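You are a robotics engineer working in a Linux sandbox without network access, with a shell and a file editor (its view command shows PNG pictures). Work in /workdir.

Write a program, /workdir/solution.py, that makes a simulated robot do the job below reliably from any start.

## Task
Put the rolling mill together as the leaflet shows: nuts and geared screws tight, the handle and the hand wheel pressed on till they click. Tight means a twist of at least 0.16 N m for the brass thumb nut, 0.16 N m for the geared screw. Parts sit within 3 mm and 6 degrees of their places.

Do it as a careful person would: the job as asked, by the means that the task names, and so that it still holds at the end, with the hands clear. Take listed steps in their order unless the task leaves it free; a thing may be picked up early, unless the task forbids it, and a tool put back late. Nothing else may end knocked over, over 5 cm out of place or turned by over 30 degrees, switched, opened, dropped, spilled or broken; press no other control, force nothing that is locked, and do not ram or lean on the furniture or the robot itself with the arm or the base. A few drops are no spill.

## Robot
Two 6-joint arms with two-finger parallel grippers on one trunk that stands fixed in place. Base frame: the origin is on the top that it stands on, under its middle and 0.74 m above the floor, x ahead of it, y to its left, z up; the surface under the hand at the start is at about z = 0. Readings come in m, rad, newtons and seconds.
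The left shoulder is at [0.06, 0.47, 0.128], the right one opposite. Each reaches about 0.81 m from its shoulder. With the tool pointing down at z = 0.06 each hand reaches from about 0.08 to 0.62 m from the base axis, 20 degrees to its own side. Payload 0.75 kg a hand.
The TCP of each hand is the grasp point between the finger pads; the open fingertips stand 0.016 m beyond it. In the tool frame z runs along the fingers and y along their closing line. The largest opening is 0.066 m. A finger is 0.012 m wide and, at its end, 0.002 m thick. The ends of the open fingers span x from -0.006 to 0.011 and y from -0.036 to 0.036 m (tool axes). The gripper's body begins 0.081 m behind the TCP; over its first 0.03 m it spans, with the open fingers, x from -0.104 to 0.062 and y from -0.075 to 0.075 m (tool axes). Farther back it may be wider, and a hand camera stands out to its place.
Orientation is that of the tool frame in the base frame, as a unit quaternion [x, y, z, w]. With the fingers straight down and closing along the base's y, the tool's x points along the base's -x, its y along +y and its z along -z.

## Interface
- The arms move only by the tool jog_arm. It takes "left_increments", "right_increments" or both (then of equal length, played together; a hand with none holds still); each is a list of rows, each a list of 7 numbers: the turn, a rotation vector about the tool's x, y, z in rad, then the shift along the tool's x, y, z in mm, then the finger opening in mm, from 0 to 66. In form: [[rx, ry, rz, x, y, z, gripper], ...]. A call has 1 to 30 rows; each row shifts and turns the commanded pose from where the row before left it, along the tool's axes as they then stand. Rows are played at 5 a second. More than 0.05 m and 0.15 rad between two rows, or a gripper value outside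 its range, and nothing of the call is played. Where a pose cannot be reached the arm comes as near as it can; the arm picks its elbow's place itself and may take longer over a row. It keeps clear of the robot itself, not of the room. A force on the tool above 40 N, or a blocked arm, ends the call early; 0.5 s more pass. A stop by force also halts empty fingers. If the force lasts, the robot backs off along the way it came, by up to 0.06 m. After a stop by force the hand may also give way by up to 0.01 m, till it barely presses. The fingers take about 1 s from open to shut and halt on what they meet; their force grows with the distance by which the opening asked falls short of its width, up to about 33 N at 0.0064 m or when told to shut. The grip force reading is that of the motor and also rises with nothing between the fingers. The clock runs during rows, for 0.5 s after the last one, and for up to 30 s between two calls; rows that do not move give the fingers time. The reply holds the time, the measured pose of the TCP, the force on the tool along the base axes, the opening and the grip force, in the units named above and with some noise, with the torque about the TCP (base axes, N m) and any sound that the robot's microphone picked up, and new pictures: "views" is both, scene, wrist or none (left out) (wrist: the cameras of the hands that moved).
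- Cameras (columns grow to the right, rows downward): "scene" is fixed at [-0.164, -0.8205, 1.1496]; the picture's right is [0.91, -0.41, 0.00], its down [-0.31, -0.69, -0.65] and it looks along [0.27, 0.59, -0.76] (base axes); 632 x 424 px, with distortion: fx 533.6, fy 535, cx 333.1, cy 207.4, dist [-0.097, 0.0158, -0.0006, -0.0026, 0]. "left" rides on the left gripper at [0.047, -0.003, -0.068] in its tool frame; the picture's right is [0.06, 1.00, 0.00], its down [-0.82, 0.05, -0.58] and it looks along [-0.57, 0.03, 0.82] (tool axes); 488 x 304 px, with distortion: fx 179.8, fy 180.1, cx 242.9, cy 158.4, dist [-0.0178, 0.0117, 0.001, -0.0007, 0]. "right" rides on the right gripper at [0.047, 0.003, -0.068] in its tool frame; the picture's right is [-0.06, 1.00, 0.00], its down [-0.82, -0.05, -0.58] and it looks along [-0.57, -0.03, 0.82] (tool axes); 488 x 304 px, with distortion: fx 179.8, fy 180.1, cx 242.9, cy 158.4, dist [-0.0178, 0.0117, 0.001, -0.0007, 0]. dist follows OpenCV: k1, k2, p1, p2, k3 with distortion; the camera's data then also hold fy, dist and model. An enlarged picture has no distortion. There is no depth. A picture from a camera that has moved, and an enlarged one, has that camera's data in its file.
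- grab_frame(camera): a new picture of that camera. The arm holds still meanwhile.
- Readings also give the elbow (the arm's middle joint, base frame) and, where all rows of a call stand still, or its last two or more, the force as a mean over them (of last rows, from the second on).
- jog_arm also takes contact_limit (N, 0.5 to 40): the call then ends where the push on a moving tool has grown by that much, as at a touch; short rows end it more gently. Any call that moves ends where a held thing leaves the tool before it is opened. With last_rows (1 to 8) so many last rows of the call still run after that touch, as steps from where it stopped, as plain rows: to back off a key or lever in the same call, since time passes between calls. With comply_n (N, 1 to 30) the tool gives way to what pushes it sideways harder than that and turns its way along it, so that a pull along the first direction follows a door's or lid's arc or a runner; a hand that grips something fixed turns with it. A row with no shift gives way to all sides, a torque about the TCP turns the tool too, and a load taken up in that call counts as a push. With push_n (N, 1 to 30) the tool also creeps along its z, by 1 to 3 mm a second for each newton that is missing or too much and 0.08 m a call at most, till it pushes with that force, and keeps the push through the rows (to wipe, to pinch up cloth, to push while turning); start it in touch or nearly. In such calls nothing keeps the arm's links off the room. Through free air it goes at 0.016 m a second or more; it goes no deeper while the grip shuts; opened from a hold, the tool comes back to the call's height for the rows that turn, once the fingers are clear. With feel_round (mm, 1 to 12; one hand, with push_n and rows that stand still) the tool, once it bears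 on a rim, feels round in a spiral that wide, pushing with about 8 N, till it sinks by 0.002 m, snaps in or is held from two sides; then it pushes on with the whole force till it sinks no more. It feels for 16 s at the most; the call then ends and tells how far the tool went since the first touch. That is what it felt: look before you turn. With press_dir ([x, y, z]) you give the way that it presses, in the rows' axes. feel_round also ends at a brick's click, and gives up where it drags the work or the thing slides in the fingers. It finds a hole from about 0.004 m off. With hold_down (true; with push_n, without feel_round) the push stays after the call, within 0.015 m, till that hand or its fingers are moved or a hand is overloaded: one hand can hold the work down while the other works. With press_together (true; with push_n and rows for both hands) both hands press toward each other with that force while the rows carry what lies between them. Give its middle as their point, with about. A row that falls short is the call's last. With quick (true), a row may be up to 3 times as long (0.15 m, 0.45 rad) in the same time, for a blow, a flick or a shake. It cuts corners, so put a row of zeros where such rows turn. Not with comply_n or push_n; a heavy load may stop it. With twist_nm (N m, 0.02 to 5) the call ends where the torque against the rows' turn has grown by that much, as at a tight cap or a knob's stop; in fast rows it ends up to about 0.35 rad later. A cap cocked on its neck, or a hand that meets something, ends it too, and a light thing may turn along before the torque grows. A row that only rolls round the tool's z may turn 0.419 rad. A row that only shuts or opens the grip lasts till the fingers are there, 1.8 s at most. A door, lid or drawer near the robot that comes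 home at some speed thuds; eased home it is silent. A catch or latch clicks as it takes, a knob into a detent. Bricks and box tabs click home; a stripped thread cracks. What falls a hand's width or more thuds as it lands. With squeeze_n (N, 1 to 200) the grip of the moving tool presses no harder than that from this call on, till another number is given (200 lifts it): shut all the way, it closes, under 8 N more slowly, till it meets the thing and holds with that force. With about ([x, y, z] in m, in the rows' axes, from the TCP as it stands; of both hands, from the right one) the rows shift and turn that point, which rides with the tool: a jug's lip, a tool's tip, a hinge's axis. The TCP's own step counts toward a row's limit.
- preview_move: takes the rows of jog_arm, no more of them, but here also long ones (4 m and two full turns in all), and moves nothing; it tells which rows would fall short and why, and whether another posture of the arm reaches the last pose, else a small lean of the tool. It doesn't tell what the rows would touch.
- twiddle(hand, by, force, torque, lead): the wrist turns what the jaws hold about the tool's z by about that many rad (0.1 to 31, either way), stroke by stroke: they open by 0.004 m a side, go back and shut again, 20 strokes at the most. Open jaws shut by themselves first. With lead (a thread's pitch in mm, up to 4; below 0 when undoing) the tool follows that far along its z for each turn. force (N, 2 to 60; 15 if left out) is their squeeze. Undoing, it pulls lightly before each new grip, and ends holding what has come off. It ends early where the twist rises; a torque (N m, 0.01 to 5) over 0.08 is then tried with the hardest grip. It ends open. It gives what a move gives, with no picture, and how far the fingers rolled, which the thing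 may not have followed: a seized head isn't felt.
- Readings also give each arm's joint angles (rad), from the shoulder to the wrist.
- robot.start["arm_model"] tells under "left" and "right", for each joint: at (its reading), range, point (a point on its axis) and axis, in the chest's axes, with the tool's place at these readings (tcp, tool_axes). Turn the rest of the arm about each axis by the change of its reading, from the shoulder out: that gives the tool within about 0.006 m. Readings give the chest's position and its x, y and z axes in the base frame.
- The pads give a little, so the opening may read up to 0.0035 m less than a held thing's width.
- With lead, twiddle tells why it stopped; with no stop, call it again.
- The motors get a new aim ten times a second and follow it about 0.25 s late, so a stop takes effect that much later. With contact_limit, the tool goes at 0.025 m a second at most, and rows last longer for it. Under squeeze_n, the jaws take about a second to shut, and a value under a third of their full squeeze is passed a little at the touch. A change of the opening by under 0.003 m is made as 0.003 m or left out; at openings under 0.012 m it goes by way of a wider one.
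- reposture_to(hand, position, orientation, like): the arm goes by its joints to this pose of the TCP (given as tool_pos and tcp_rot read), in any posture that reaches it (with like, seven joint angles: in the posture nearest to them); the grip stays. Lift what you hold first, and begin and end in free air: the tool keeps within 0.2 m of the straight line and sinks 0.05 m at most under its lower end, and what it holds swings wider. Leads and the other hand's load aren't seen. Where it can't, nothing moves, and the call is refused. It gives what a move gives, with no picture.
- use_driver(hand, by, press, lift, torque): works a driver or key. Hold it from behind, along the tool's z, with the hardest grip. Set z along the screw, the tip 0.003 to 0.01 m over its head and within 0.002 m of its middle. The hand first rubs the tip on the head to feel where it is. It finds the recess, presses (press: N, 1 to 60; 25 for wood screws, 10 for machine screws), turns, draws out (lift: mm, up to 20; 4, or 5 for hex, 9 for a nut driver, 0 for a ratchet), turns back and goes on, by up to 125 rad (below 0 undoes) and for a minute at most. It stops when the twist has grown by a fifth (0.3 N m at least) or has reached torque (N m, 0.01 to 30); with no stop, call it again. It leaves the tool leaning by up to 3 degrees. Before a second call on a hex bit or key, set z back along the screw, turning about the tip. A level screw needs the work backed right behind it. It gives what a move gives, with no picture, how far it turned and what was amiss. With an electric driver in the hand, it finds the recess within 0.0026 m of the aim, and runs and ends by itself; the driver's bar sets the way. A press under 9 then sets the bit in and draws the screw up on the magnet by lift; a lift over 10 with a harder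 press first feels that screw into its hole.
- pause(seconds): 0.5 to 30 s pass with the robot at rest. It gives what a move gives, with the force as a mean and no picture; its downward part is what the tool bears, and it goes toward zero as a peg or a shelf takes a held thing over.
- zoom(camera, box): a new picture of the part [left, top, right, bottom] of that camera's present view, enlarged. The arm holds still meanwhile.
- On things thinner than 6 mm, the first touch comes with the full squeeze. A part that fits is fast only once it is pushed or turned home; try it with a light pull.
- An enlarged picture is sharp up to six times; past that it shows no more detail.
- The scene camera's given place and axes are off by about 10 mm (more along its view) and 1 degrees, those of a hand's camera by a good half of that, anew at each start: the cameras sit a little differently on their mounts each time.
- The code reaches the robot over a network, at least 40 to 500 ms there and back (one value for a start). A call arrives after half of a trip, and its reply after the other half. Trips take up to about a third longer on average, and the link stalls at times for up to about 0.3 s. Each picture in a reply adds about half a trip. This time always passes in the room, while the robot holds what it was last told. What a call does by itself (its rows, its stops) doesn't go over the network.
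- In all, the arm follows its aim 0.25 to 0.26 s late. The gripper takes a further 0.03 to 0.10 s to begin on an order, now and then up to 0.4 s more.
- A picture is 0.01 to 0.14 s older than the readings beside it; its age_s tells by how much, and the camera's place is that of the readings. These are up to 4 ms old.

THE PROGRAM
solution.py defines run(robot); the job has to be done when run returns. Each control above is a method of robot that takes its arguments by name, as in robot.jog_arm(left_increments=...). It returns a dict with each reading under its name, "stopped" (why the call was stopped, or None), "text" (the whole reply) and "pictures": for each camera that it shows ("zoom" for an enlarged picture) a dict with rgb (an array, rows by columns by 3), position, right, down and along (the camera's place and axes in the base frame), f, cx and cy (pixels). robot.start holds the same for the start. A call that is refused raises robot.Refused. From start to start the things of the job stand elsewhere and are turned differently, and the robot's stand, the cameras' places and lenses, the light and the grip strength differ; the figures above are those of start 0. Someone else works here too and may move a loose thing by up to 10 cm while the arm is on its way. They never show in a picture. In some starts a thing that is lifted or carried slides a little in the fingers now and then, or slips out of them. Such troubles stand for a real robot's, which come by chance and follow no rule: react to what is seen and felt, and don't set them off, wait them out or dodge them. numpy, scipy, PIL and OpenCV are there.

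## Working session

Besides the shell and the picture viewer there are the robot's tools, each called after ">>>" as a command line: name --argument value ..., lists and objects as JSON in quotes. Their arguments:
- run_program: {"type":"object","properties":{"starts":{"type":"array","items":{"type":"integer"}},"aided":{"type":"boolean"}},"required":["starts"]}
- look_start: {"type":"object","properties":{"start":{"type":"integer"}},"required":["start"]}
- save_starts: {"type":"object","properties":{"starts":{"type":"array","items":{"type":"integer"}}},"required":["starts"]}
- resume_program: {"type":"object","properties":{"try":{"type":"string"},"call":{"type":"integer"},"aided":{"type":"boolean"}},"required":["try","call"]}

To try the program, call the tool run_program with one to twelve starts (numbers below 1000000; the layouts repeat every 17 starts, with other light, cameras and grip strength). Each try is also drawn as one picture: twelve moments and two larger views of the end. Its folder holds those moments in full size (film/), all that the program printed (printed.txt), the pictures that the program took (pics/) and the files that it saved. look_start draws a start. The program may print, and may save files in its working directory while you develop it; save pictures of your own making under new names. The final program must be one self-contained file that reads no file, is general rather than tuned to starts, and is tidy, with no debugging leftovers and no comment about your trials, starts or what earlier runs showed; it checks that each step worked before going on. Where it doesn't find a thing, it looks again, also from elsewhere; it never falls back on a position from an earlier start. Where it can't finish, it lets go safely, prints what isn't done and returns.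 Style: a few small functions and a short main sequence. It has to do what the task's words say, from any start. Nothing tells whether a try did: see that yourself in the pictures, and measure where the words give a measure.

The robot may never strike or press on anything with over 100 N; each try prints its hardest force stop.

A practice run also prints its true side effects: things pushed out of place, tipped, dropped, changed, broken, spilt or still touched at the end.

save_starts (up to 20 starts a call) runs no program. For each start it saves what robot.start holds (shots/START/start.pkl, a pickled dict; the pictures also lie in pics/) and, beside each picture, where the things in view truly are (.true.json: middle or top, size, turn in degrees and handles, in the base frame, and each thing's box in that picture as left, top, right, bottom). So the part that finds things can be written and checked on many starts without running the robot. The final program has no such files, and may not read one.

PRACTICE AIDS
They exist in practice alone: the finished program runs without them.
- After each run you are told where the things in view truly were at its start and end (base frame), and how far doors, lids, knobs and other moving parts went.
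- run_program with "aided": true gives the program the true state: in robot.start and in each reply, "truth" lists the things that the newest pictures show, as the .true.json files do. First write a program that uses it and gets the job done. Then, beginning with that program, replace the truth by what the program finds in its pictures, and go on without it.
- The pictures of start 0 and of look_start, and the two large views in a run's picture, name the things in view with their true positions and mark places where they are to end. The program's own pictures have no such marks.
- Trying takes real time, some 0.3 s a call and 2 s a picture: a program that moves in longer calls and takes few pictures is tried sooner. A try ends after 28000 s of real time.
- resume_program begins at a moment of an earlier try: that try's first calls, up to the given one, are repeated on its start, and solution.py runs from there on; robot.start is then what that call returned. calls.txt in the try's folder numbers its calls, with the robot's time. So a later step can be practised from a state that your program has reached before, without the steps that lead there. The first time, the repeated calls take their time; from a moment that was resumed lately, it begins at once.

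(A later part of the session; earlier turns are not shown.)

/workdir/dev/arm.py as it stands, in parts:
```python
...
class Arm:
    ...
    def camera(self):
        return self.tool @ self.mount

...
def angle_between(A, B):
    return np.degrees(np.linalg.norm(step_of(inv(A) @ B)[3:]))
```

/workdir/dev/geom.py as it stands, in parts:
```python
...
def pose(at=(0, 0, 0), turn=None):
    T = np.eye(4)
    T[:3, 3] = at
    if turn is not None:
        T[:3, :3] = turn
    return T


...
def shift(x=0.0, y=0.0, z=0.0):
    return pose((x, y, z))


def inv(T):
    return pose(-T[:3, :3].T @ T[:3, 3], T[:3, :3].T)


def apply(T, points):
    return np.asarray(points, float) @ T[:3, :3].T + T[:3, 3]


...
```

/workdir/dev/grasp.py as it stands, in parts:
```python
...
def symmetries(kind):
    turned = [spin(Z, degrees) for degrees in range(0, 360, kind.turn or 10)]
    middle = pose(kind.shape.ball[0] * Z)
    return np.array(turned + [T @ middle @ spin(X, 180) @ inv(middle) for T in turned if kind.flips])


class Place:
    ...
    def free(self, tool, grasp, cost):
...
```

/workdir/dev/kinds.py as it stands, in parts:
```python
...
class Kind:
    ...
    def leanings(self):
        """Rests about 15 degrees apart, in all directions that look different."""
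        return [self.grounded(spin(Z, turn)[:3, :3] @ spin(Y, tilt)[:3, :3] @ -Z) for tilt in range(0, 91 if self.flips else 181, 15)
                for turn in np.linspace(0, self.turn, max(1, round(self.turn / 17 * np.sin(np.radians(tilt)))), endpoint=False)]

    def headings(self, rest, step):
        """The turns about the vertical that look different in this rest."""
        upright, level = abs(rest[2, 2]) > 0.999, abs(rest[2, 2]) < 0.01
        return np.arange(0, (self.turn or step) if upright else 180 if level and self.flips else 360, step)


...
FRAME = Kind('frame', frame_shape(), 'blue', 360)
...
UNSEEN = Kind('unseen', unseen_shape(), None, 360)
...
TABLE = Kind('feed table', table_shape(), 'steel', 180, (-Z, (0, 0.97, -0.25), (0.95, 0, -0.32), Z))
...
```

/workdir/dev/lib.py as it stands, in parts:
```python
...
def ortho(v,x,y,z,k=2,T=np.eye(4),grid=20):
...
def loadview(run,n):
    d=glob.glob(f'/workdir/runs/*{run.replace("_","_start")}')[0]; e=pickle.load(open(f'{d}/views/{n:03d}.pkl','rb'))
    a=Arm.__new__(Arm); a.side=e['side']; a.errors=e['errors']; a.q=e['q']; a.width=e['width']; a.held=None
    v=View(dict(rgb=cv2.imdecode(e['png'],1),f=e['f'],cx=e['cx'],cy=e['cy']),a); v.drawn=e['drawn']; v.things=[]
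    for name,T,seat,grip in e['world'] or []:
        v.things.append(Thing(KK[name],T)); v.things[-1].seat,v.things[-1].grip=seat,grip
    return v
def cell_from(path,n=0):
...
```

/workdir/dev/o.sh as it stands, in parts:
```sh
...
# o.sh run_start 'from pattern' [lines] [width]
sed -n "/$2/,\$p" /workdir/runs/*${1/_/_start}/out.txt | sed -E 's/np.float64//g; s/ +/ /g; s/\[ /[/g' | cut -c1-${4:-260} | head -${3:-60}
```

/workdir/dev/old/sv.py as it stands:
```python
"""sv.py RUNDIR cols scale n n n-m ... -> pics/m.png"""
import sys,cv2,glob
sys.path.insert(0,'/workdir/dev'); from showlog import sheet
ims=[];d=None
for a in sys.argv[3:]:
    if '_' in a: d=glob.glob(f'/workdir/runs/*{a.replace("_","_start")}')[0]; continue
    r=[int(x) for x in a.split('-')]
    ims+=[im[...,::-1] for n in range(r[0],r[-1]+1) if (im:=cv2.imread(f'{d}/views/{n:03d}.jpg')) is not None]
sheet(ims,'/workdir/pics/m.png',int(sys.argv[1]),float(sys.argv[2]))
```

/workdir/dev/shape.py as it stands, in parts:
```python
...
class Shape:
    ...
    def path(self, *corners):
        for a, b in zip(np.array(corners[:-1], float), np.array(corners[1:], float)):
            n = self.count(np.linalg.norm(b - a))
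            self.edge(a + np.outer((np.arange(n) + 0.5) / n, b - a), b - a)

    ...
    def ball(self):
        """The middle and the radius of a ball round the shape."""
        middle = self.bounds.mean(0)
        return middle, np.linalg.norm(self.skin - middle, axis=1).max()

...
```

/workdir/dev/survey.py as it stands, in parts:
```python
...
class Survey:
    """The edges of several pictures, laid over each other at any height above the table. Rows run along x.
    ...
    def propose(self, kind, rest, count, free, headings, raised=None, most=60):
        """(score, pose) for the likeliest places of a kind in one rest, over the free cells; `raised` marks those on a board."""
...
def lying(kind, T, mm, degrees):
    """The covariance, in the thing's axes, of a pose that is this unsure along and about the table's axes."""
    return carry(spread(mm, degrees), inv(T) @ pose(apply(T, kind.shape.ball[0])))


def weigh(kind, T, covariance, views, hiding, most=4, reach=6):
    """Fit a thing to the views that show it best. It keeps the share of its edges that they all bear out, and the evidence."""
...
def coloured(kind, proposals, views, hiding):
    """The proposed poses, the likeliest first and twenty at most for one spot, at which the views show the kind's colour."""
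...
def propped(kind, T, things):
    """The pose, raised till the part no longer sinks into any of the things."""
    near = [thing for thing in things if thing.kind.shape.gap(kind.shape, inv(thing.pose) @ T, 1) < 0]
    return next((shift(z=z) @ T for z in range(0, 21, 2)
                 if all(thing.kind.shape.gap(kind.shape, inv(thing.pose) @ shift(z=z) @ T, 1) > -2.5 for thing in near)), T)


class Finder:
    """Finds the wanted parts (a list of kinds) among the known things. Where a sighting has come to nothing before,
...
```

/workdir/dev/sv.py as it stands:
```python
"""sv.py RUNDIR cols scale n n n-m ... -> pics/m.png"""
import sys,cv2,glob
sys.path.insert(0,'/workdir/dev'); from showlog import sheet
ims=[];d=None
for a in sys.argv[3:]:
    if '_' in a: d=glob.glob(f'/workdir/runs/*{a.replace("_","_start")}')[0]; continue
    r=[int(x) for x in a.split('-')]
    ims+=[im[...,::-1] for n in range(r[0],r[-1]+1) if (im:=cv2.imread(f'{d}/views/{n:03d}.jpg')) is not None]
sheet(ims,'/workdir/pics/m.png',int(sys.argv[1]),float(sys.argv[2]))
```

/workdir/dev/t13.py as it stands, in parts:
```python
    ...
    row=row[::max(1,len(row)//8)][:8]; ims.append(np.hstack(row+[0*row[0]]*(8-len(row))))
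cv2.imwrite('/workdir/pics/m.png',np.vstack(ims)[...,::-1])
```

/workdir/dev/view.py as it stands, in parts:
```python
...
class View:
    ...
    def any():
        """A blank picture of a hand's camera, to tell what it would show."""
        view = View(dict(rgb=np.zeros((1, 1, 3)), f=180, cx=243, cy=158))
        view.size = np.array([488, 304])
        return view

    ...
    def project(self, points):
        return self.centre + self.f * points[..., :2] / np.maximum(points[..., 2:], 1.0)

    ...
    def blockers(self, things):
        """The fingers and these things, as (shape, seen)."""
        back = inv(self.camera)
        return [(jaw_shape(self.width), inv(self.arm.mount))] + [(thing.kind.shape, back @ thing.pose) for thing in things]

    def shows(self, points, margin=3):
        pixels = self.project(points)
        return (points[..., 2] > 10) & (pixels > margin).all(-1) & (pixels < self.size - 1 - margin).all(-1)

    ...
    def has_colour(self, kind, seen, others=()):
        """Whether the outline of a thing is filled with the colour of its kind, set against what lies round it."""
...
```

```bash
cd /workdir/dev; cat > mos.py <<'E'
"""mos.py run N...: mosaic of the overview"""
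from lib import *
ims=[]
for n in sys.argv[2:]:
    d=glob.glob(f'/workdir/runs/*{sys.argv[1]}_start{n}')[0]; acc=0;w=0
    for k in range(14,42):
        if not os.path.exists(f'{d}/views/{k:03d}.pkl'): continue
        v=loadview(f'{sys.argv[1]}_{n}',k)
        if abs(v.f-323)>5 or not any(t.kind is UNSEEN for t in v.things): continue
        gx,gy=np.meshgrid(np.arange(-150,850,3.),np.arange(-750,750,3.),indexing='ij'); P=apply(inv(v.camera),np.dstack([gx,gy,0*gx]))
        u=v.project(P).astype(np.float32); m=v.shows(P)*np.clip(np.minimum(np.minimum(u[...,0],488-u[...,0]),np.minimum(u[...,1],230-u[...,1])),0.01,200)**3
        acc=acc+cv2.remap(v.rgb,u,None,cv2.INTER_LINEAR)*m[...,None]; w=w+m
    im=(255*(acc/(w[...,None]+1e-9)/255)**.7).astype(np.uint8)
    for x in range(-100,850,100): cv2.putText(im,str(x),(0,(x+150)//3+4),0,.35,(255,0,255),1); im[(x+150)//3,::6]=(255,0,255)
    for y in range(-700,750,100): cv2.putText(im,str(y//100),((y+750)//3-5,10),0,.35,(255,0,255),1); im[::6,(y+750)//3]=(255,0,255)
    cv2.putText(im,n,(30,30),0,.6,(255,255,0),2); ims.append(im)
ims+=[0*ims[0]]*(-len(ims)%3)
cv2.imwrite('/workdir/pics/m.png',np.vstack([np.hstack(ims[i:i+3]) for i in range(0,len(ims),3)])[...,::-1])
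E
python mos.py 023 20 21 22 23 25 26 27 28 29 31 32 33
```

```text
(no output)
```

View /workdir/pics/m.png

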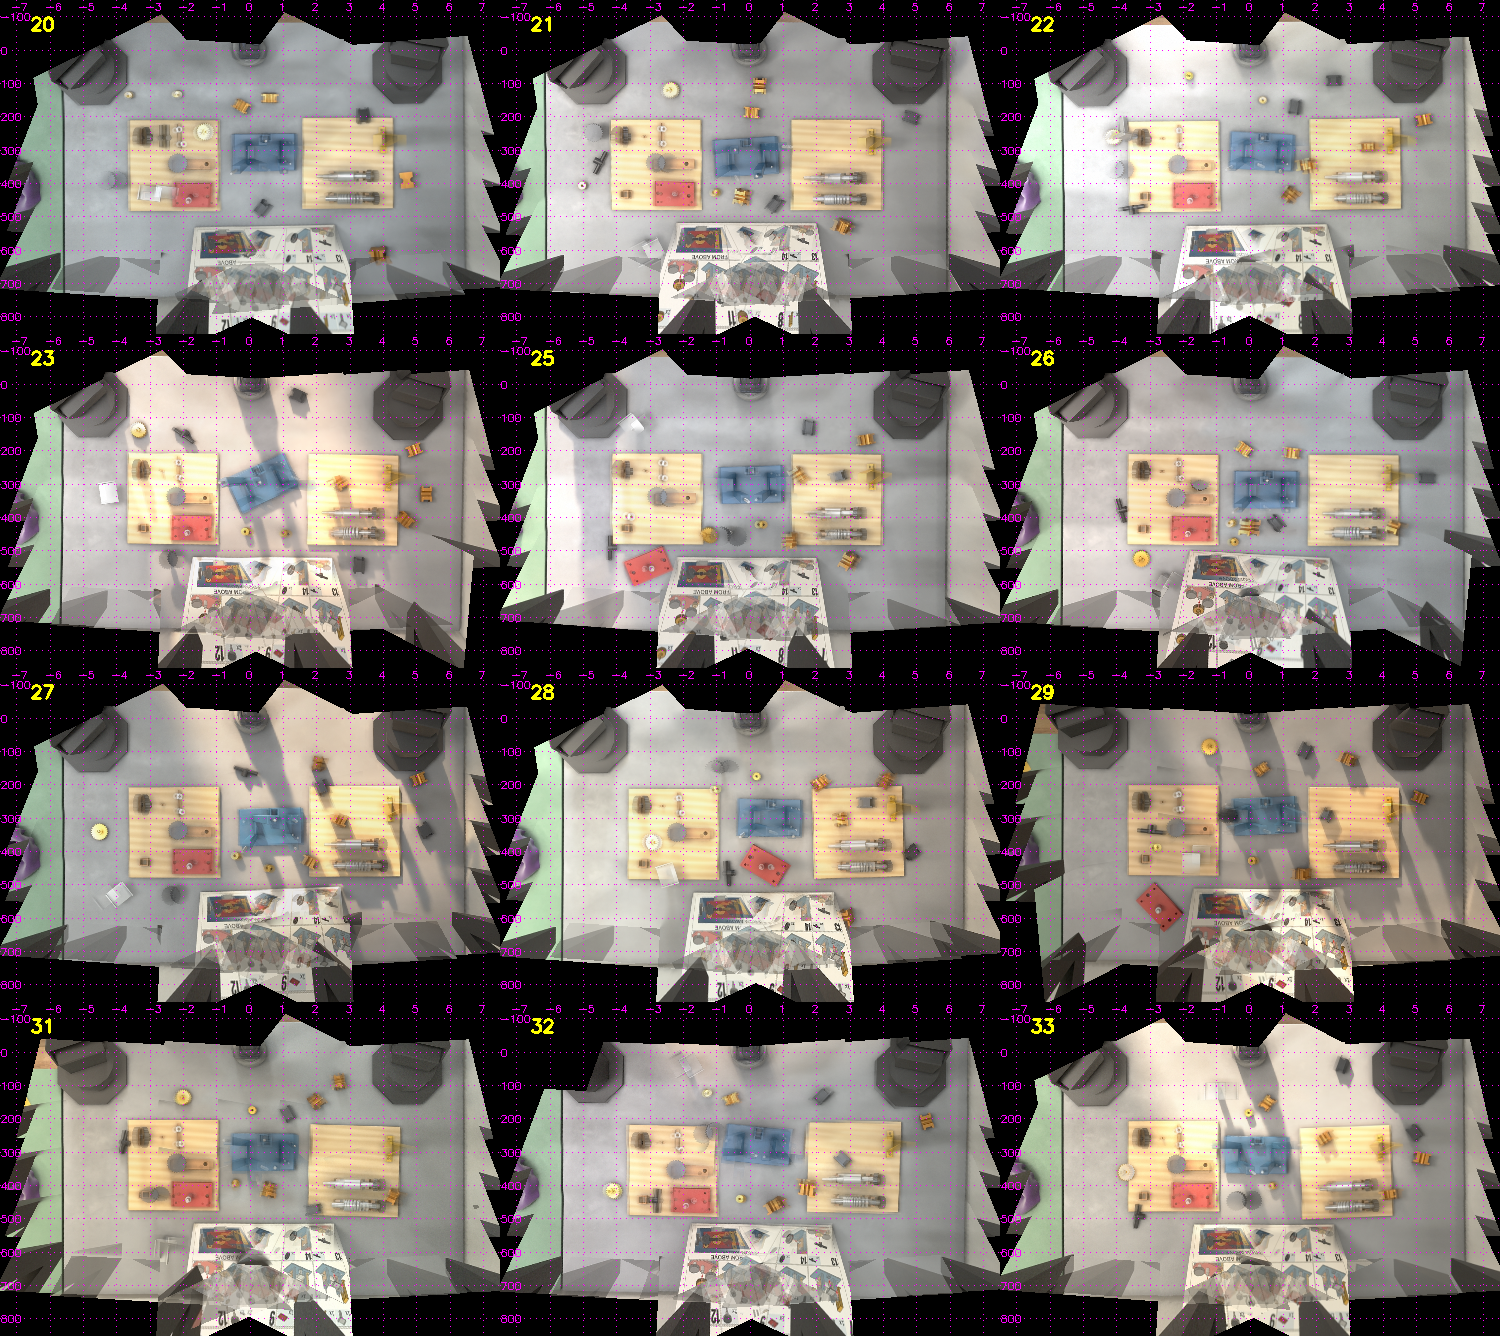

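```bash
cd /workdir/dev; cat > bw.py <<'E'
from lib import *
ims=[]
for n in (20,21,22,23,25,26,27,28,29,31,32,33):
    d=glob.glob(f'/workdir/runs/023_start{n}')[0]; best=None
    for k in range(14,42):
        if not os.path.exists(f'{d}/views/{k:03d}.pkl'): continue
        v=loadview(f'023_{n}',k)
        if abs(v.f-323)>5: continue
        P=apply(inv(v.camera),[(700,-410,0)]); 
        if v.shows(P).all() and (best is None or v.camera[0,3]>best.camera[0,3]): best=v
    if best is None: print(n,'none'); continue
    ims.append(ortho(best,(620,780),(-520,-300),0,k=1.6,grid=20)); cv2.putText(ims[-1],str(n),(150,30),0,.6,(255,255,0),2)
ims.append(ortho(loadview('023_28',80),(620,780),(230,450),0,k=1.6,grid=20))
ims+=[0*ims[0]]*(-len(ims)%4)
cv2.imwrite('/workdir/pics/m.png',np.vstack([np.hstack(ims[i:i+4]) for i in range(0,len(ims),4)])[...,::-1])
E
python bw.py
```

```text
(no output)
```

View /workdir/pics/m.png

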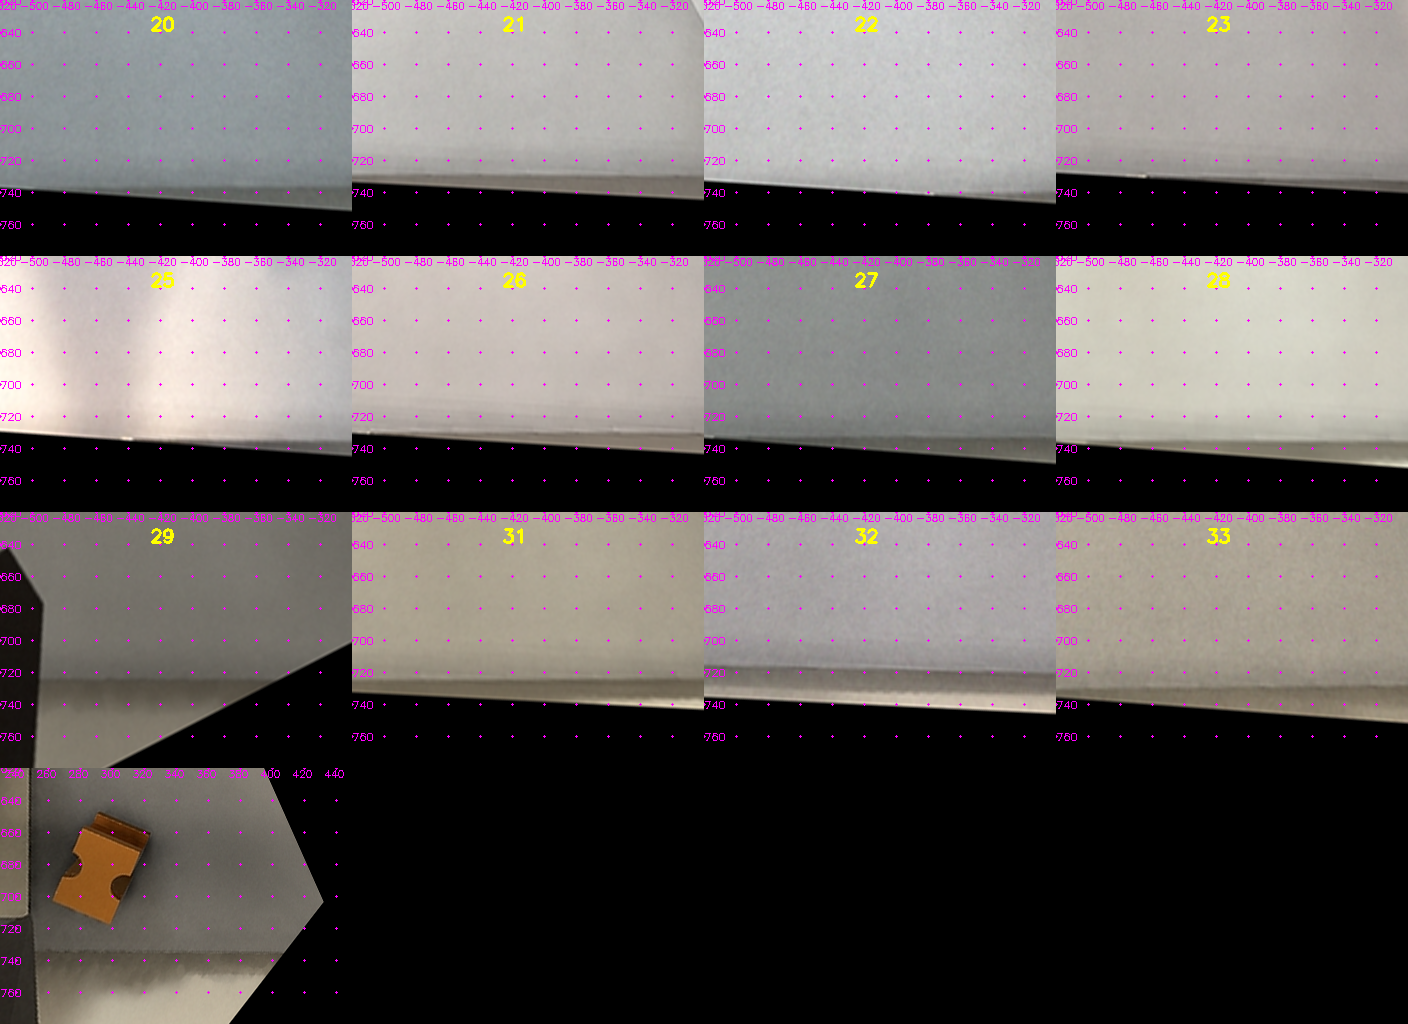

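```bash
cd /workdir/runs; sed -n '/STEP 0/,/STEP 1$/p' 023_start23/out.txt | cut -c1-200 | sed 's/^[^]]*\]//' | head -22; for n in 21 22; do echo == $n; grep -E "world|odd|tilted|survey|identify.*None|STEP (8|15|16|17)$" 023_start$n/out.txt | cut -c1-1000 | sed 's/np.float64//g; s/\.0\b//g' ; done
```

```text
 STEP 0
 PLAN short bearing [198. 487.  11.] left 0.7 w 44 tilt 0 0 drop 0.0 [125. -45.   0.]
   identify short bearing ('short bearing', 0.98, array([-0.98,  0.03, -0.16]), 0)
   at part 0.96 [ -0.1   1.3 -20.7  -0.   -0.    0.2] [ 0.1 -0.8  1.1]
 MISHAP the hand does not get to the short bearing [210. 493.  43.]
 search 0 [('short bearing', [197.0, 487.0, 11.0], np.float64(0.87), 0)]
 PLAN short bearing [197. 487.  11.] left 1.5 w 44 tilt 0 0 drop 0.0 [125. -45.   0.]
   identify short bearing ('short bearing', 0.98, array([ 0.11,  0.03, -0.13]), 0)
   at part 0.96 [  1.3  -0.4 -22.   -0.1   0.1  -0.1] [-0.3  0.4  1.1]
 MISHAP the hand does not get to the short bearing [209. 491.  45.]
 search 0 [('short bearing', [197.0, 487.0, 11.0], np.float64(0.86), 0)]
 PLAN short bearing [197. 487.  11.] left 1.9 w 44 tilt 22 23 drop 0.0 [170.   0.   0.]
   identify short bearing ('short bearing', 0.95, array([ 0.01,  0.18, -0.14]), 0)
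   at part 0.93 [-0.6  0.2 -0.   0.1  0.1 -0. ] [-1.3 -0.9 -1.4]
   gripped 43.5 of 44 force 32.7
   in hand True 0.98 43.5 [-0.5 -0.2 -0.2 -0.2  0.5  0.8]
   set down [-0.9 -0.3  0.7 -0.3  0.1  0. ] [-1.3  3.9  7.6]
 PLAN short bearing [170.  -0.  11.] left 0.6 w 29.2 tilt 8 8 drop 14.0 direct
   identify short bearing ('short bearing', 0.9, array([-0.35, -0.48,  0.  ]), 0)
   at part 0.93 [ 0.1 -0.7  1.6  0.2  0.1 -0.1] [ 0.9 -4.5 -1.8]
   gripped 28.9 of 29.2 force 33.1
   in hand True 0.93 28.9 [ 0.  -0.4  0.3 -0.2  0.1  0.2]
== 21
[83 150s v39] odd geared screw [([263, -395, 18], 0.41, 59), ([263, -395, 18], 0.41, 59), ([256, -395, 34], 0.4, 121), ([263, -395, 18], 0.39, 59), ([256, -395, 35], 0.38, 120)]
[83 150s v39] world [('robot', [54, 0, 130], 0), ('wall', [350, 625, 400], 0), ('frame', [316, -13, 76], 0), ('roller board', [343, 258, 16], (0.83)), ('parts board', [343, -284, 15], (0.88)), ('leaflet', [598, -12, 139], (0.83)), ('grooved roller', [444, 264, 33], (0.84)), ('plain roller', [382, 252, 33], (0.77)), ('hand wheel', [257, -375, 37], (0.83)), ('geared screw', [342, -275, 38], (0.81)), ('washer', [235, -269, 19], (0.99)), ('washer', [277, -269, 18], (0.99)), ('bridge', [427, -228, 30], (0.96)), ('gear guard', [275, 361, 58], (0.79)), ('short bearing', [436, -23, 11], (0.94)), ('tall bearing', [522, 282, 18], (0.89)), ('tall bearing', [105, 26, 17], (0.87)), ('brass gear', [119, -238, 15], (0.85)), ('short bearing',
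[315 710s v120] STEP 8
[635 1421s v183] STEP 15
[730 1629s v194] STEP 16
[779 1724s v218] survey 1 [('hand wheel', [255, -376, 37], (0.89), 89), ('brass gear', [117, -238, 15], (0.84), 0), ('handle', [334, -455, 9], (0.94), 90), ('geared screw', [244, -462, 26], (0.88), 0)] missing []
[889 1988s v229] STEP 17
== 22
[84 146s v39] tilted brass gear [ 261. -410.   16.] 0.66 0.66 2
[84 146s v39] odd feed table [([226, -343, 38], 0.41, 45), ([417, 301, 32], 0.38, 43), ([416, 315, 31], 0.38, 41), ([350, 313, 31], 0.37, 42), ([418, 308, 30], 0.36, 41)]
[84 146s v39] world [('robot', [54, 0, 130], 0), ('wall', [350, 679, 400], 0), ('frame', [301, 34, 76], 0), ('roller board', [340, 314, 16], (0.71)), ('parts board', [348, -229, 15], (0.88)), ('leaflet', [604, 21, 139], (0.81)), ('hand wheel', [262, -321, 37], (0.8)), ('geared screw', [347, -221, 38], (0.8)), ('grooved roller', [441, 321, 32], (0.71)), ('washer', [281, -214, 18], (1)), ('washer', [240, -215, 18], (0.97)), ('plain roller', [379, 308, 32], (0.6)), ('bridge', [431, -171, 30], (0.95)), ('gear guard', [271, 416, 57], (0.88)), ('tall bearing', [345, 170, 22], (0.89)), ('short bearing', [209, 515, 11], (0.88)), ('short bearing', [430, 115, 11], (0.87)), ('tall bearing', [290, 351, 26], (0.81)), ('brass gear', [261.
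[286 530s v115] STEP 8
[335 598s v139] tilted brass gear [ 261. -410.   15.] 0.62 0.6 2
[335 598s v139] odd feed table [([275, 15, 30], 0.44, 49), ([431, -339, 58], 0.38, 137), ([280, 33, 29], 0.38, 47), ([321, 37, 32], 0.38, 42), ([258, 25, 43], 0.37, 133)]
[335 598s v139] survey 1 [('hand wheel', [261, -321, 37], (0.79), 89), ('geared screw', [347, -221, 37], (0.81), 1), ('washer', [281, -215, 18], (1), 0), ('washer', [239, -215, 17], (0.99), 0), ('bridge', [432, -172, 30], (0.94), 1), ('gear guard', [270, 416, 58], (0.81), 0), ('brass gear', [261, -410, 15], (0.62), 0), ('handle', [475, -349, 18], (0.95), 90), ('geared screw', [358, -383, 27], (0.81), 0), ('thumb nut', [149, 35, 6], (0.95), 0), ('thumb nut', [76, -184, 7], (0.94), 0)] missing ['feed table']
[385 698s v163] tilted brass gear [ 262. -410.   15.] 0.65 0.68 4
[385 698s v163] odd feed table [([233, -381, 24], 0.75, 66), ([233, -381, 25], 0.72, 67), ([320, 35, 25], 0.41, 86), ([277, 14, 32], 0.39, 46), ([279, 25, 30], 0.37, 46)]
[385 698s v163] survey 2 [('geared screw', [347, -220, 38], (0.77), 1), ('hand wheel', [262, -320, 38], (0.75), 90), ('washer', [240, -214, 18], (0.99), 0), ('washer', [281, -214, 18], (1), 0), ('bridge', [432, -171, 29], (0.94), 0), ('gear guard', [270, 416, 57], (0.85), 0), ('brass gear', [262, -410, 15], (0.65), 0), ('handle', [476, -349, 18], (0.91), 90), ('geared screw', [359, -382, 26], (0.8), 1), ('thumb nut', [77, -184, 7], (0.94), 0), ('thumb nut', [149, 35, 6], (0.9), 0), ('feed table', [233, -381, 24], (0.75), 66)] missing []
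[717 1332s v231] STEP 15
[804 1489s v241] STEP 16
[889 1653s v251] STEP 17
```

```bash
cd /workdir/runs; grep -E " v19[0-7]\]" 023_start29/out.txt | cut -c1-200 | head -24; cd ../dev; python sv.py 3 0.55 023_29 190-195
```

```text
[645 1216s v190]   at part 0.61 [-0.6 -0.4  0.4  0.3 -0.2  0. ] [ 2.2  3.4 -2.1]
[646 1218s v190]   gripped 45.9 of 46.6 force 32.7
[648 1221s v191]   in hand True 0.64 45.9 [-0.  -0.5  0.9 -0.3  0.1 -0. ]
[652 1229s v193]   look (True, True) mill 0.83 [-0.2  0.8  0.5  0.3  0.4  1.3] load 0.64 [ 0.7 16.7  2.  21.3 -1.  -0.2] [14.83 -3.81 30.95]
[653 1236s v193]   near [ 3.37 -0.76 26.01] 1.2
[654 1237s v193]   near [ 1.06 -0.77 21.55] 0.17
[655 1239s v193]   sink [ 0.49  0.85 19.57] to 11 [-2.6 -9.9  9. ]
[656 1239s v194]   short True 0.69 [-0.3 -0.7  0.1 -0.5  0.5 -0. ] [-0.19  1.26 19.69]
[657 1252s v194]    > jog_arm the right tool went since the first touch: [0.0028, -0.0098, 0.0052]
[657 1252s v194]   felt [ 5.9   3.49 25.89] [-12.6 -26.6  16.9]
[658 1254s v194]   relaxed [ 5.83  3.54 25.96] [-11.9 -26.8  16.6]
[659 1255s v194]   drawn out [ 3.9   5.11 27.51] [-3.8 -6.3  4.8]
[663 1258s v196]   look (True, True) mill 0.68 [ 0.3 -0.3  0.1 -0.5  0.1  0.1] load 0.69 [ 0.2  0.3 -0.1  0.2 -0.3 -0. ] [-3.36 -6.07 25.22]
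[664 1261s v196]   near [ 0.3  -0.58 25.26] 0.51
[665 1263s v196]   near [-1.01 -0.06 24.83] 0.53
[666 1264s v196]   near [-0.33 -0.57 20.54] 0.36
[667 1266s v196]   sink [-0.7   2.11 18.25] to 11 [-0.1 -2.6  9.3]
[668 1266s v197]   short True 0.65 [-0.4 -0.2  0.1 -0.2  0.5 -0. ] [-0.88  2.51 18.4 ]
[669 1277s v197]    > jog_arm the right tool went since the first touch: [-0.0072, -0.005, -0.0012]
[669 1277s v197]   felt [ 3.95 -6.48 17.09] [ -6.7 -14.6   9.7]
[670 1279s v197]   relaxed [ 3.72 -6.09 17.15] [ -7.3 -17.    9.6]
[672 1282s v197]   drawn out [ 4.26 -6.28 17.69] [ 0.6  3.2 -5.5]
```

View /workdir/pics/m.png

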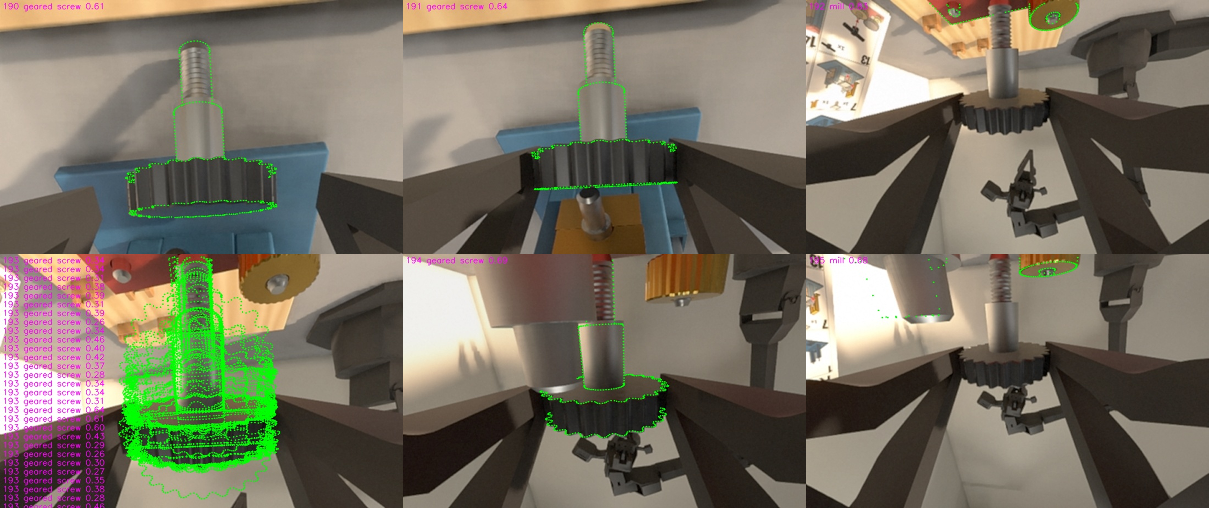

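```bash
cd /workdir/runs; sed -n '/STEP 15/,/STEP 16/p' 023_start29/out.txt | grep -v guesses | cut -c1-170 | sed -n '1,4p;27,52p'; cd ../dev; cat st1.py; python st1.py 023 | cut -c1-220
```

```text
[637 1199s v188] STEP 15
[637 1199s v188] PLAN geared screw [287. -67.  21.] right 3.7 w 46.6 tilt 14 60 drop 9.5 direct
[639 1207s v189]   identify geared screw ('geared screw', 0.62, array([-0.02,  0.74,  0.09]), 45)
[645 1216s v190]   at part 0.61 [-0.6 -0.4  0.4  0.3 -0.2  0. ] [ 2.2  3.4 -2.1]
[680 1294s v201]   inspect 0.51 [ 1.39 -0.39  4.51] [-1.8  1.3  0. ]
[680 1294s v201] PLAN geared screw [290.  92. 150.] left 0.0 w 46.6 tilt 2 0 drop 9.5 direct
[687 1311s v202]   at part 0.86 [-0.3  0.7  2.5 -0.1  0.3  0. ] [ 0.6 -1.6 -1.3]
[688 1313s v202]   gripped 45.9 of 46.6 force 32.6
[690 1316s v203]   in hand True 0.83 45.9 [-0.6  2.2  0.5  0.6  0.7 -0. ]
[694 1319s v205]   look (True, True) mill 0.78 [ 0.2 -1.4  0.6 -0.1 -0.2  0.1] load 0.83 [ 0.1  0.1  0.2  0.1 -0.1 -0. ] [-1.04  1.67 29.53]
[695 1322s v205]   near [ 1.19 -1.26 23.51] 0.22
[696 1324s v205]   near [-0.13 -0.46 19.8 ] 0.39
[697 1326s v205]   sink [-0.28 -0.04 11.55] to 11 [ 2.3 -3.9 -1.3]
[702 1333s v207]   inspect 0.84 [-0.09 -0.33 -0.44] [-0.  -0.1  0. ]
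[705 1340s v208]   over left True 0.84 [ 0.5 -1.   0.8 -0.2  0.1  0. ]
[710 1352s v208]   stroke [ 0.5  1.1 -0.9] 5.2 False w 46.2 twist 0.03 [0.36 0.43 0.96]
[717 1367s v208]   stroke [ 0.1  0.5 -0.7] 10.4 False w 46.2 twist 0.02 [ 0.29  0.75 -0.31]
[723 1380s v208]   stroke [-0.6 -0.7  0.6] 15.6 False w 46.2 twist 0.08 [ 0.21  0.63 -1.66]
[729 1394s v208]   stroke [-0.4  0.3  1. ] 20.7 False w 46.2 twist 0.03 [ 0.31  0.53 -0.96]
[735 1405s v208]   stroke [-0.2 -0.6  0.3] 25.9 False w 46.2 twist 0.04 [-0.14  0.6  -2.76]
[740 1414s v208]    > jog_arm stopped in row 4 (left hand): the torque grew by the amount asked; the commanded pose is now the measured one
[740 1414s v208]   stroke [ 1.6 -0.3  1. ] 27.0 True w 44.0 twist -0.07 [-8.96 -4.34 -1.32]
[757 1432s v208]   pulled 0.01 [0.03, 0.05, 0.05, 0.05, 0.03, 0.04, 0.06, 0.0, 0.06, 0.05] 45.9
[757 1432s v208]   stroke [-0.3 -1.2 -1.7] 27.4 False w 45.9 twist 0.05 [-0.56 -0.27  1.54]
[763 1444s v208]   stroke [-0.5 -0.1  1.2] 32.6 False w 46.2 twist 0.06 [ 0.12  0.53 -2.89]
[770 1462s v208]   stroke [0.1 0.1 3.3] 37.8 False w 46.2 twist 0.05 [-0.25  0.74 -4.53]
[776 1472s v208]    > jog_arm stopped in row 3 (left hand): the torque grew by the amount asked; the commanded pose is now the measured one
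[776 1472s v208]   stroke [0.  0.2 0.9] 38.0 True w 46.5 twist -0.1 [-0.37 -0.49  0.26]
[789 1485s v208]   pulled 0.04 [0.16, 0.17, 0.28, 0.22, 0.23, 0.25, 0.28, 0.27, 0.33] 45.9
[789 1485s v208]   stroke [ 0.5  0.4 -0.2] 38.2 True w 45.9 twist 0.33 [-0.24 -0.19  0.11]
"""st1.py run: what happened at the insertions"""
import re,sys,glob,collections
S=collections.defaultdict(list)
for d in sorted(glob.glob(f'/workdir/runs/{sys.argv[1]}_start*')):
    n=d.split('start')[1]; kind=None
    for l in open(d+'/out.txt'):
        l=re.sub(r'\[ +','[',l)
        m=re.search(r'PLAN ([a-z ]+) \[',l)
        if m: kind=m.group(1); S[kind].append([n])
        if not kind: continue
        r=S[kind][-1]
        m=re.search(r'\]   (sink|felt|drawn out) \[([^\]]*)\]',l)
        if m:
            v=[float(x) for x in m.group(2).split()]; h=v[0] if kind=='hand wheel' else v[2]
            r.append(f'{m.group(1)[0].upper() if m.group(1)!="sink" else ""}{h:.0f}')
        m=re.search(r'look \((\w+), (\w+)\)',l)
        if m and 'False' in m.group(0): r.append('no'+'mill'*(m.group(1)=='False')+'load'*(m.group(2)=='False'))
        if 'in hand False' in l: r.append('nohand')
        if 'MISHAP' in l: r.append('X')
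for k,v in S.items(): print(k,' | '.join(r[0]+':'+' '.join(r[1:]) for r in v if len(r)>1))
short bearing 20:74 12 | 20:77 10 | 21:78 14 | 21:X | 21:75 11 | 22:78 12 | 22:77 12 | 23:X | 23:X | 23:76 12 | 23:73 8 | 25:77 13 | 25:76 12 | 26:X | 26:74 12 | 26:77 11 | 27:81 F20 8 | 27:76 12 | 28:8 | 28:75 12 | 29:8
plain roller 20:9 0 | 21:10 2 | 22:7 1 | 23:11 10 F-1 | 25:11 1 | 26:8 1 | 27:9 1 | 28:12 0 | 29:6 1 | 31:7 0 | 33:8 1
tall bearing 20:53 0 | 20:57 1 | 21:59 F-1 | 21:58 0 | 22:51 -1 | 22:54 -0 | 23:54 -0 | 23:53 12 -0 | 25:55 2 | 25:54 1 | 26:53 0 | 26:59 F-0 | 27:53 -1 | 27:X | 27:53 -1 | 28:53 -0 | 28:X | 29:55 -0 | 29:53 1 | 31:51 -0
grooved roller 20:7 -1 | 21:8 -1 | 22:10 -0 | 23:9 -0 | 25:9 -1 | 26:6 -1 | 27:-1 | 29:6 -0 | 31:10 -1 | 33:9 0
pressure block 20:18 6 | 20:20 5 | 21:17 5 | 21:19 4 | 22:23 4 | 22:21 7 | 23:19 6 | 23:18 5 | 25:17 6 | 25:18 3 | 26:20 6 | 26:X | 26:23 5 | 27:19 6 | 27:20 6 | 29:18 5 | 29:20 8 | 31:19 7 | 31:X | 31:21 4 | 33:20 4 | 3
feed table 20:11 F-1 | 21:11 F-1 | 22:1 | 23:12 F-1 | 25:6 -1 | 26:-1 | 27:11 F-0 | 29:8 -1 | 31:7 -0 | 33:6 -1
gear guard 20:5 -0 | 21:2 | 22:5 -0 | 23:6 -0 | 25:-0 | 26:4 0 | 27:6 -1 | 29:5 0 | 31:13 F0 | 33:4 -1
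bridge 20:nomill 30 F2 | 21:21 1 | 22:nomill 23 14 0 | 23:21 1 | 25:19 1 | 26:nomill 21 4 4 | 27:nomill 24 -0 | 29:X | 29:nomill 21 1 | 31:nomill 23 1 | 33:nomill 21 1
washer 20:10 5 | 20:13 2 | 21:16 F3 | 21:13 2 | 22:11 4 | 22:17 F16 D25 13 3 | 23:13 5 | 23:9 2 | 25:16 F2 | 25:13 2 | 26:17 F5 | 26:16 F4 | 27:16 F5 | 27:15 F3 | 29:5 | 29:12 3 | 31:17 F4 | 31:17 F1 | 33:12 5 | 33:11 3
thumb nut 20:9 | 20:20 F9 | 21:17 F5 | 21:8 | 22:9 | 22:11 7 | 23:9 | 23:17 F6 | 25:15 F6 | 25:10 7 | 26:7 | 26:8 | 27:16 F7 | 27:9 | 29:7 | 29:9 | 31:16 F8 | 31:9 | 33:10 7 | 33:17 F7
geared screw 20:17 F9 | 20:12 11 | 21:18 F9 | 21:19 F10 | 22:13 9 | 22:10 | 23:12 | 23:11 | 25:11 | 25:10 | 26:11 | 26:18 F10 | 27:12 12 F9 | 27:10 | 29:20 F26 D28 18 F17 D18 | 29:12 | 29:12 | 31:10 | 31:17 F10 | 33:10 |
brass gear 20:12 F1 | 21:2 | 22:6 1 | 23:11 F1 | 25:4 1 | 26:3 1 | 27:3 0 | 29:12 F12 D17 11 F0 | 31:12 F1 | 33:10 F1
handle 20:11 F2 | 21:9 F4 | 22:11 F2 | 23:5 | 25:4 | 26:10 F1 | 27:5 | 29:10 F3 | 31:4 | 33:6
hand wheel 20:19 F1 | 21:14 10 F1 | 22:12 3 | 23:12 2 | 25:12 3 | 26:11 1 | 27:13 2 | 29:12 2 | 31:13 2 | 33:12 3
```

```bash
cd /workdir/dev; cat > crop.py <<'E'
"""crop.py run_start first last x y z [half]: the point in all views that show it"""
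from lib import *
ims=[]; P=np.array(sys.argv[4:7],float); h=int((sys.argv[7:] or [60])[0])
for k in range(int(sys.argv[2]),int(sys.argv[3])+1):
    v=loadview(sys.argv[1],k); p=apply(inv(v.camera),P)
    if v.shows(p,5):
        u=v.project(p); s=200/(2*h*v.f/p[2]); im=cv2.warpAffine(v.rgb,np.array([[s,0,100-s*u[0]],[0,s,100-s*u[1]]]),(200,200),flags=cv2.INTER_CUBIC)
        cv2.putText(im,str(k),(2,14),0,.5,(255,0,255),1); ims.append(im)
n=min(7,len(ims)); ims+=[0*ims[0]]*(-len(ims)%n)
cv2.imwrite('/workdir/pics/m.png',np.vstack([np.hstack(ims[i:i+n]) for i in range(0,len(ims),n)])[...,::-1])
E
python crop.py 023_22 16 163 233 -381 24; cp ../pics/m.png ../pics/m1.png;  python crop.py 023_21 16 39 244 -462 26; python - <<'E'
import cv2,numpy as np
a,b=cv2.imread('/workdir/pics/m1.png'),cv2.imread('/workdir/pics/m.png'); w=max(a.shape[1],b.shape[1])
cv2.imwrite('/workdir/pics/m.png',np.vstack([np.pad(x,((0,0),(0,w-x.shape[1]),(0,0))) for x in (a,b)]))
E
```

```text
(no output)
```

View /workdir/pics/m.png

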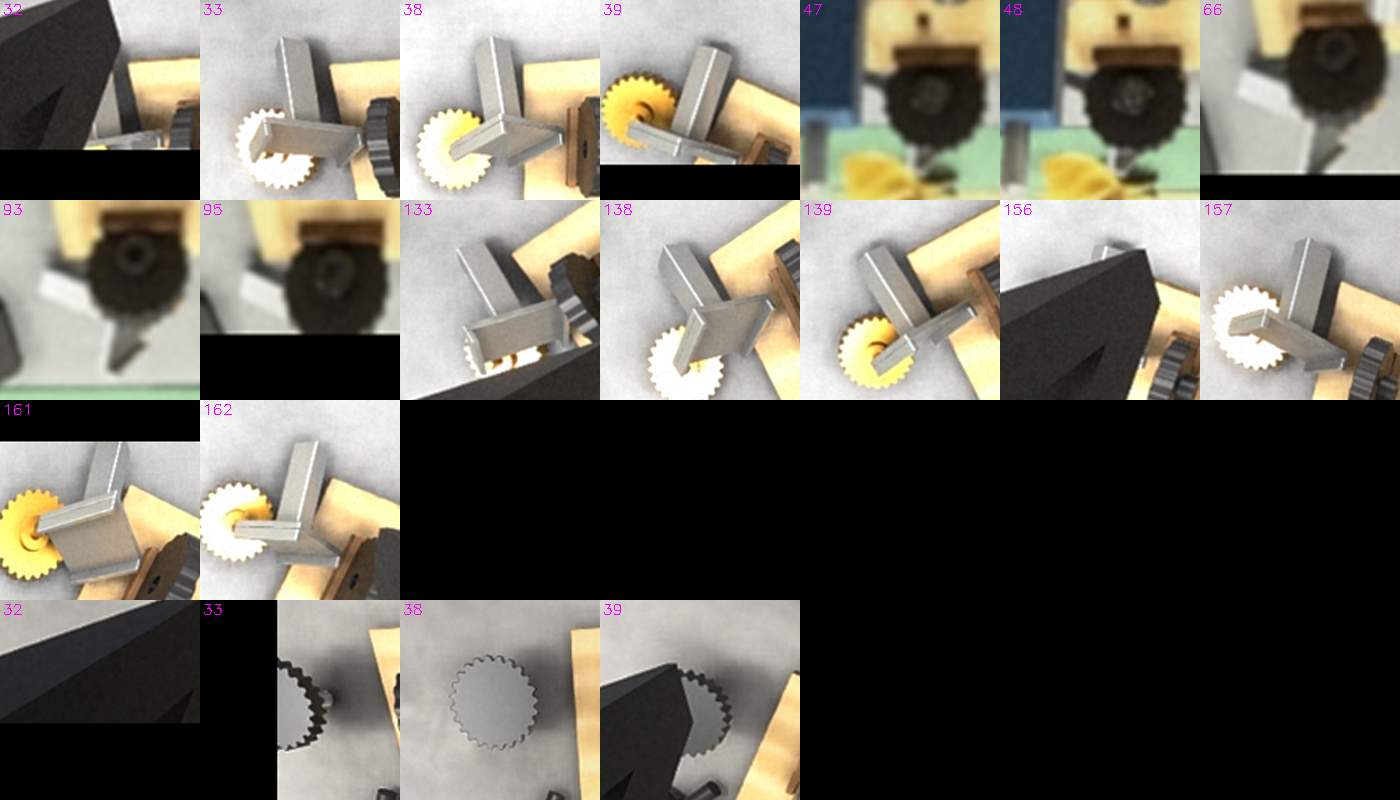

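```bash
cd /workdir/dev; export OMP_NUM_THREADS=1 OPENBLAS_NUM_THREADS=1; cat > t18.py <<'E'
from lib import *
import resource
c=cell_from('/workdir/runs/023_start22/cp_start.pkl',5)
true=[t for t in loadview('023_22',165).things if t.kind is TABLE][0]
print(true.pose.round(2), true.middle)
for a,b in ((16,39),(116,139),(140,163)):
    V=[loadview('023_22',k) for k in range(a,b+1)]
    f=Finder(V,[TABLE],c.things,c.boards,())
    print('weigh at truth',weigh(TABLE,true.pose,lying(TABLE,true.pose,2,3),V,f.tall).share,[int(v.has_colour(TABLE,inv(v.camera)@true.pose,v.blockers(f.tall))) for v in V if v.shows(apply(inv(v.camera),true.middle))])
    things, hiding = f.known, [thing for thing in f.tall if thing.kind is not FRAME]
    t=time.time(); survey = Survey(V, hiding, [thing for thing in things if thing not in hiding]); free=f.free(); kind=TABLE
    proposals = [each for rest in kind.leanings() for each in survey.propose(kind, shift(z=4) @ rest, 12, free, kind.headings(rest, 15), most=40)]
    proposals.sort(key=lambda e:-e[0]); print(len(proposals),time.time()-t,'top',proposals[0][0],proposals[100][0],proposals[300][0])
    err=lambda T:(np.linalg.norm(apply(T,kind.shape.ball[0])-true.middle).round(),min(angle_between(T@S,true.pose) for S in symmetries(kind)).round())
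    print([(k,round(float(s),2),*map(float,err(T))) for k,(s,T) in enumerate(proposals) if err(T)[0]<14 and err(T)[1]<30][:10])
    poses=[propped(kind, shift(z=-4) @ T, things) for T in itertools.islice(coloured(kind, proposals, V, f.tall), 100)]
    print([(k,*map(float,err(T)),round(weigh(kind, T, lying(kind, T, 3, 7), V, f.tall, reach=8).share,2)) for k,T in enumerate(poses) if err(T)[0]<20 and err(T)[1]<30][:10])
    print('rss',resource.getrusage(0).ru_maxrss//1024)
E
python t18.py
```

```text
[[   0.2    -0.38    0.9   204.09]
 [   0.75    0.65    0.11 -382.12]
 [  -0.63    0.66    0.41   10.61]
 [   0.      0.      0.      1.  ]] [ 233.93 -378.58   24.24]
weigh at truth 0.7616799528123198 [1, 1, 1, 1]
972 25.431657552719116 top 0.4692476 0.33922574 0.24408615
[(137, 0.32, 7.0, 9.0), (151, 0.3, 6.0, 12.0), (152, 0.3, 6.0, 13.0), (160, 0.29, 6.0, 26.0), (162, 0.29, 8.0, 14.0), (182, 0.28, 3.0, 26.0)]
[]
rss 435
weigh at truth 0.7046537258678581 [1, 1, 1]
972 26.86912751197815 top 0.46405092 0.3162134 0.25681508
[(167, 0.29, 6.0, 13.0), (217, 0.27, 6.0, 9.0), (269, 0.26, 6.0, 26.0), (276, 0.26, 6.0, 26.0), (302, 0.26, 9.0, 14.0), (339, 0.25, 12.0, 18.0)]
[]
rss 541
weigh at truth 0.7429366458455902 [0, 1, 1, 1]
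972 24.124819040298462 top 0.41129547 0.31501114 0.25969988
[(86, 0.32, 7.0, 14.0), (108, 0.31, 6.0, 9.0), (135, 0.3, 6.0, 13.0), (162, 0.29, 12.0, 26.0), (192, 0.28, 8.0, 12.0), (254, 0.26, 7.0, 29.0), (480, 0.25, 4.0, 26.0)]
[(82, 3.0, 14.0, np.float64(0.6))]
rss 541
```

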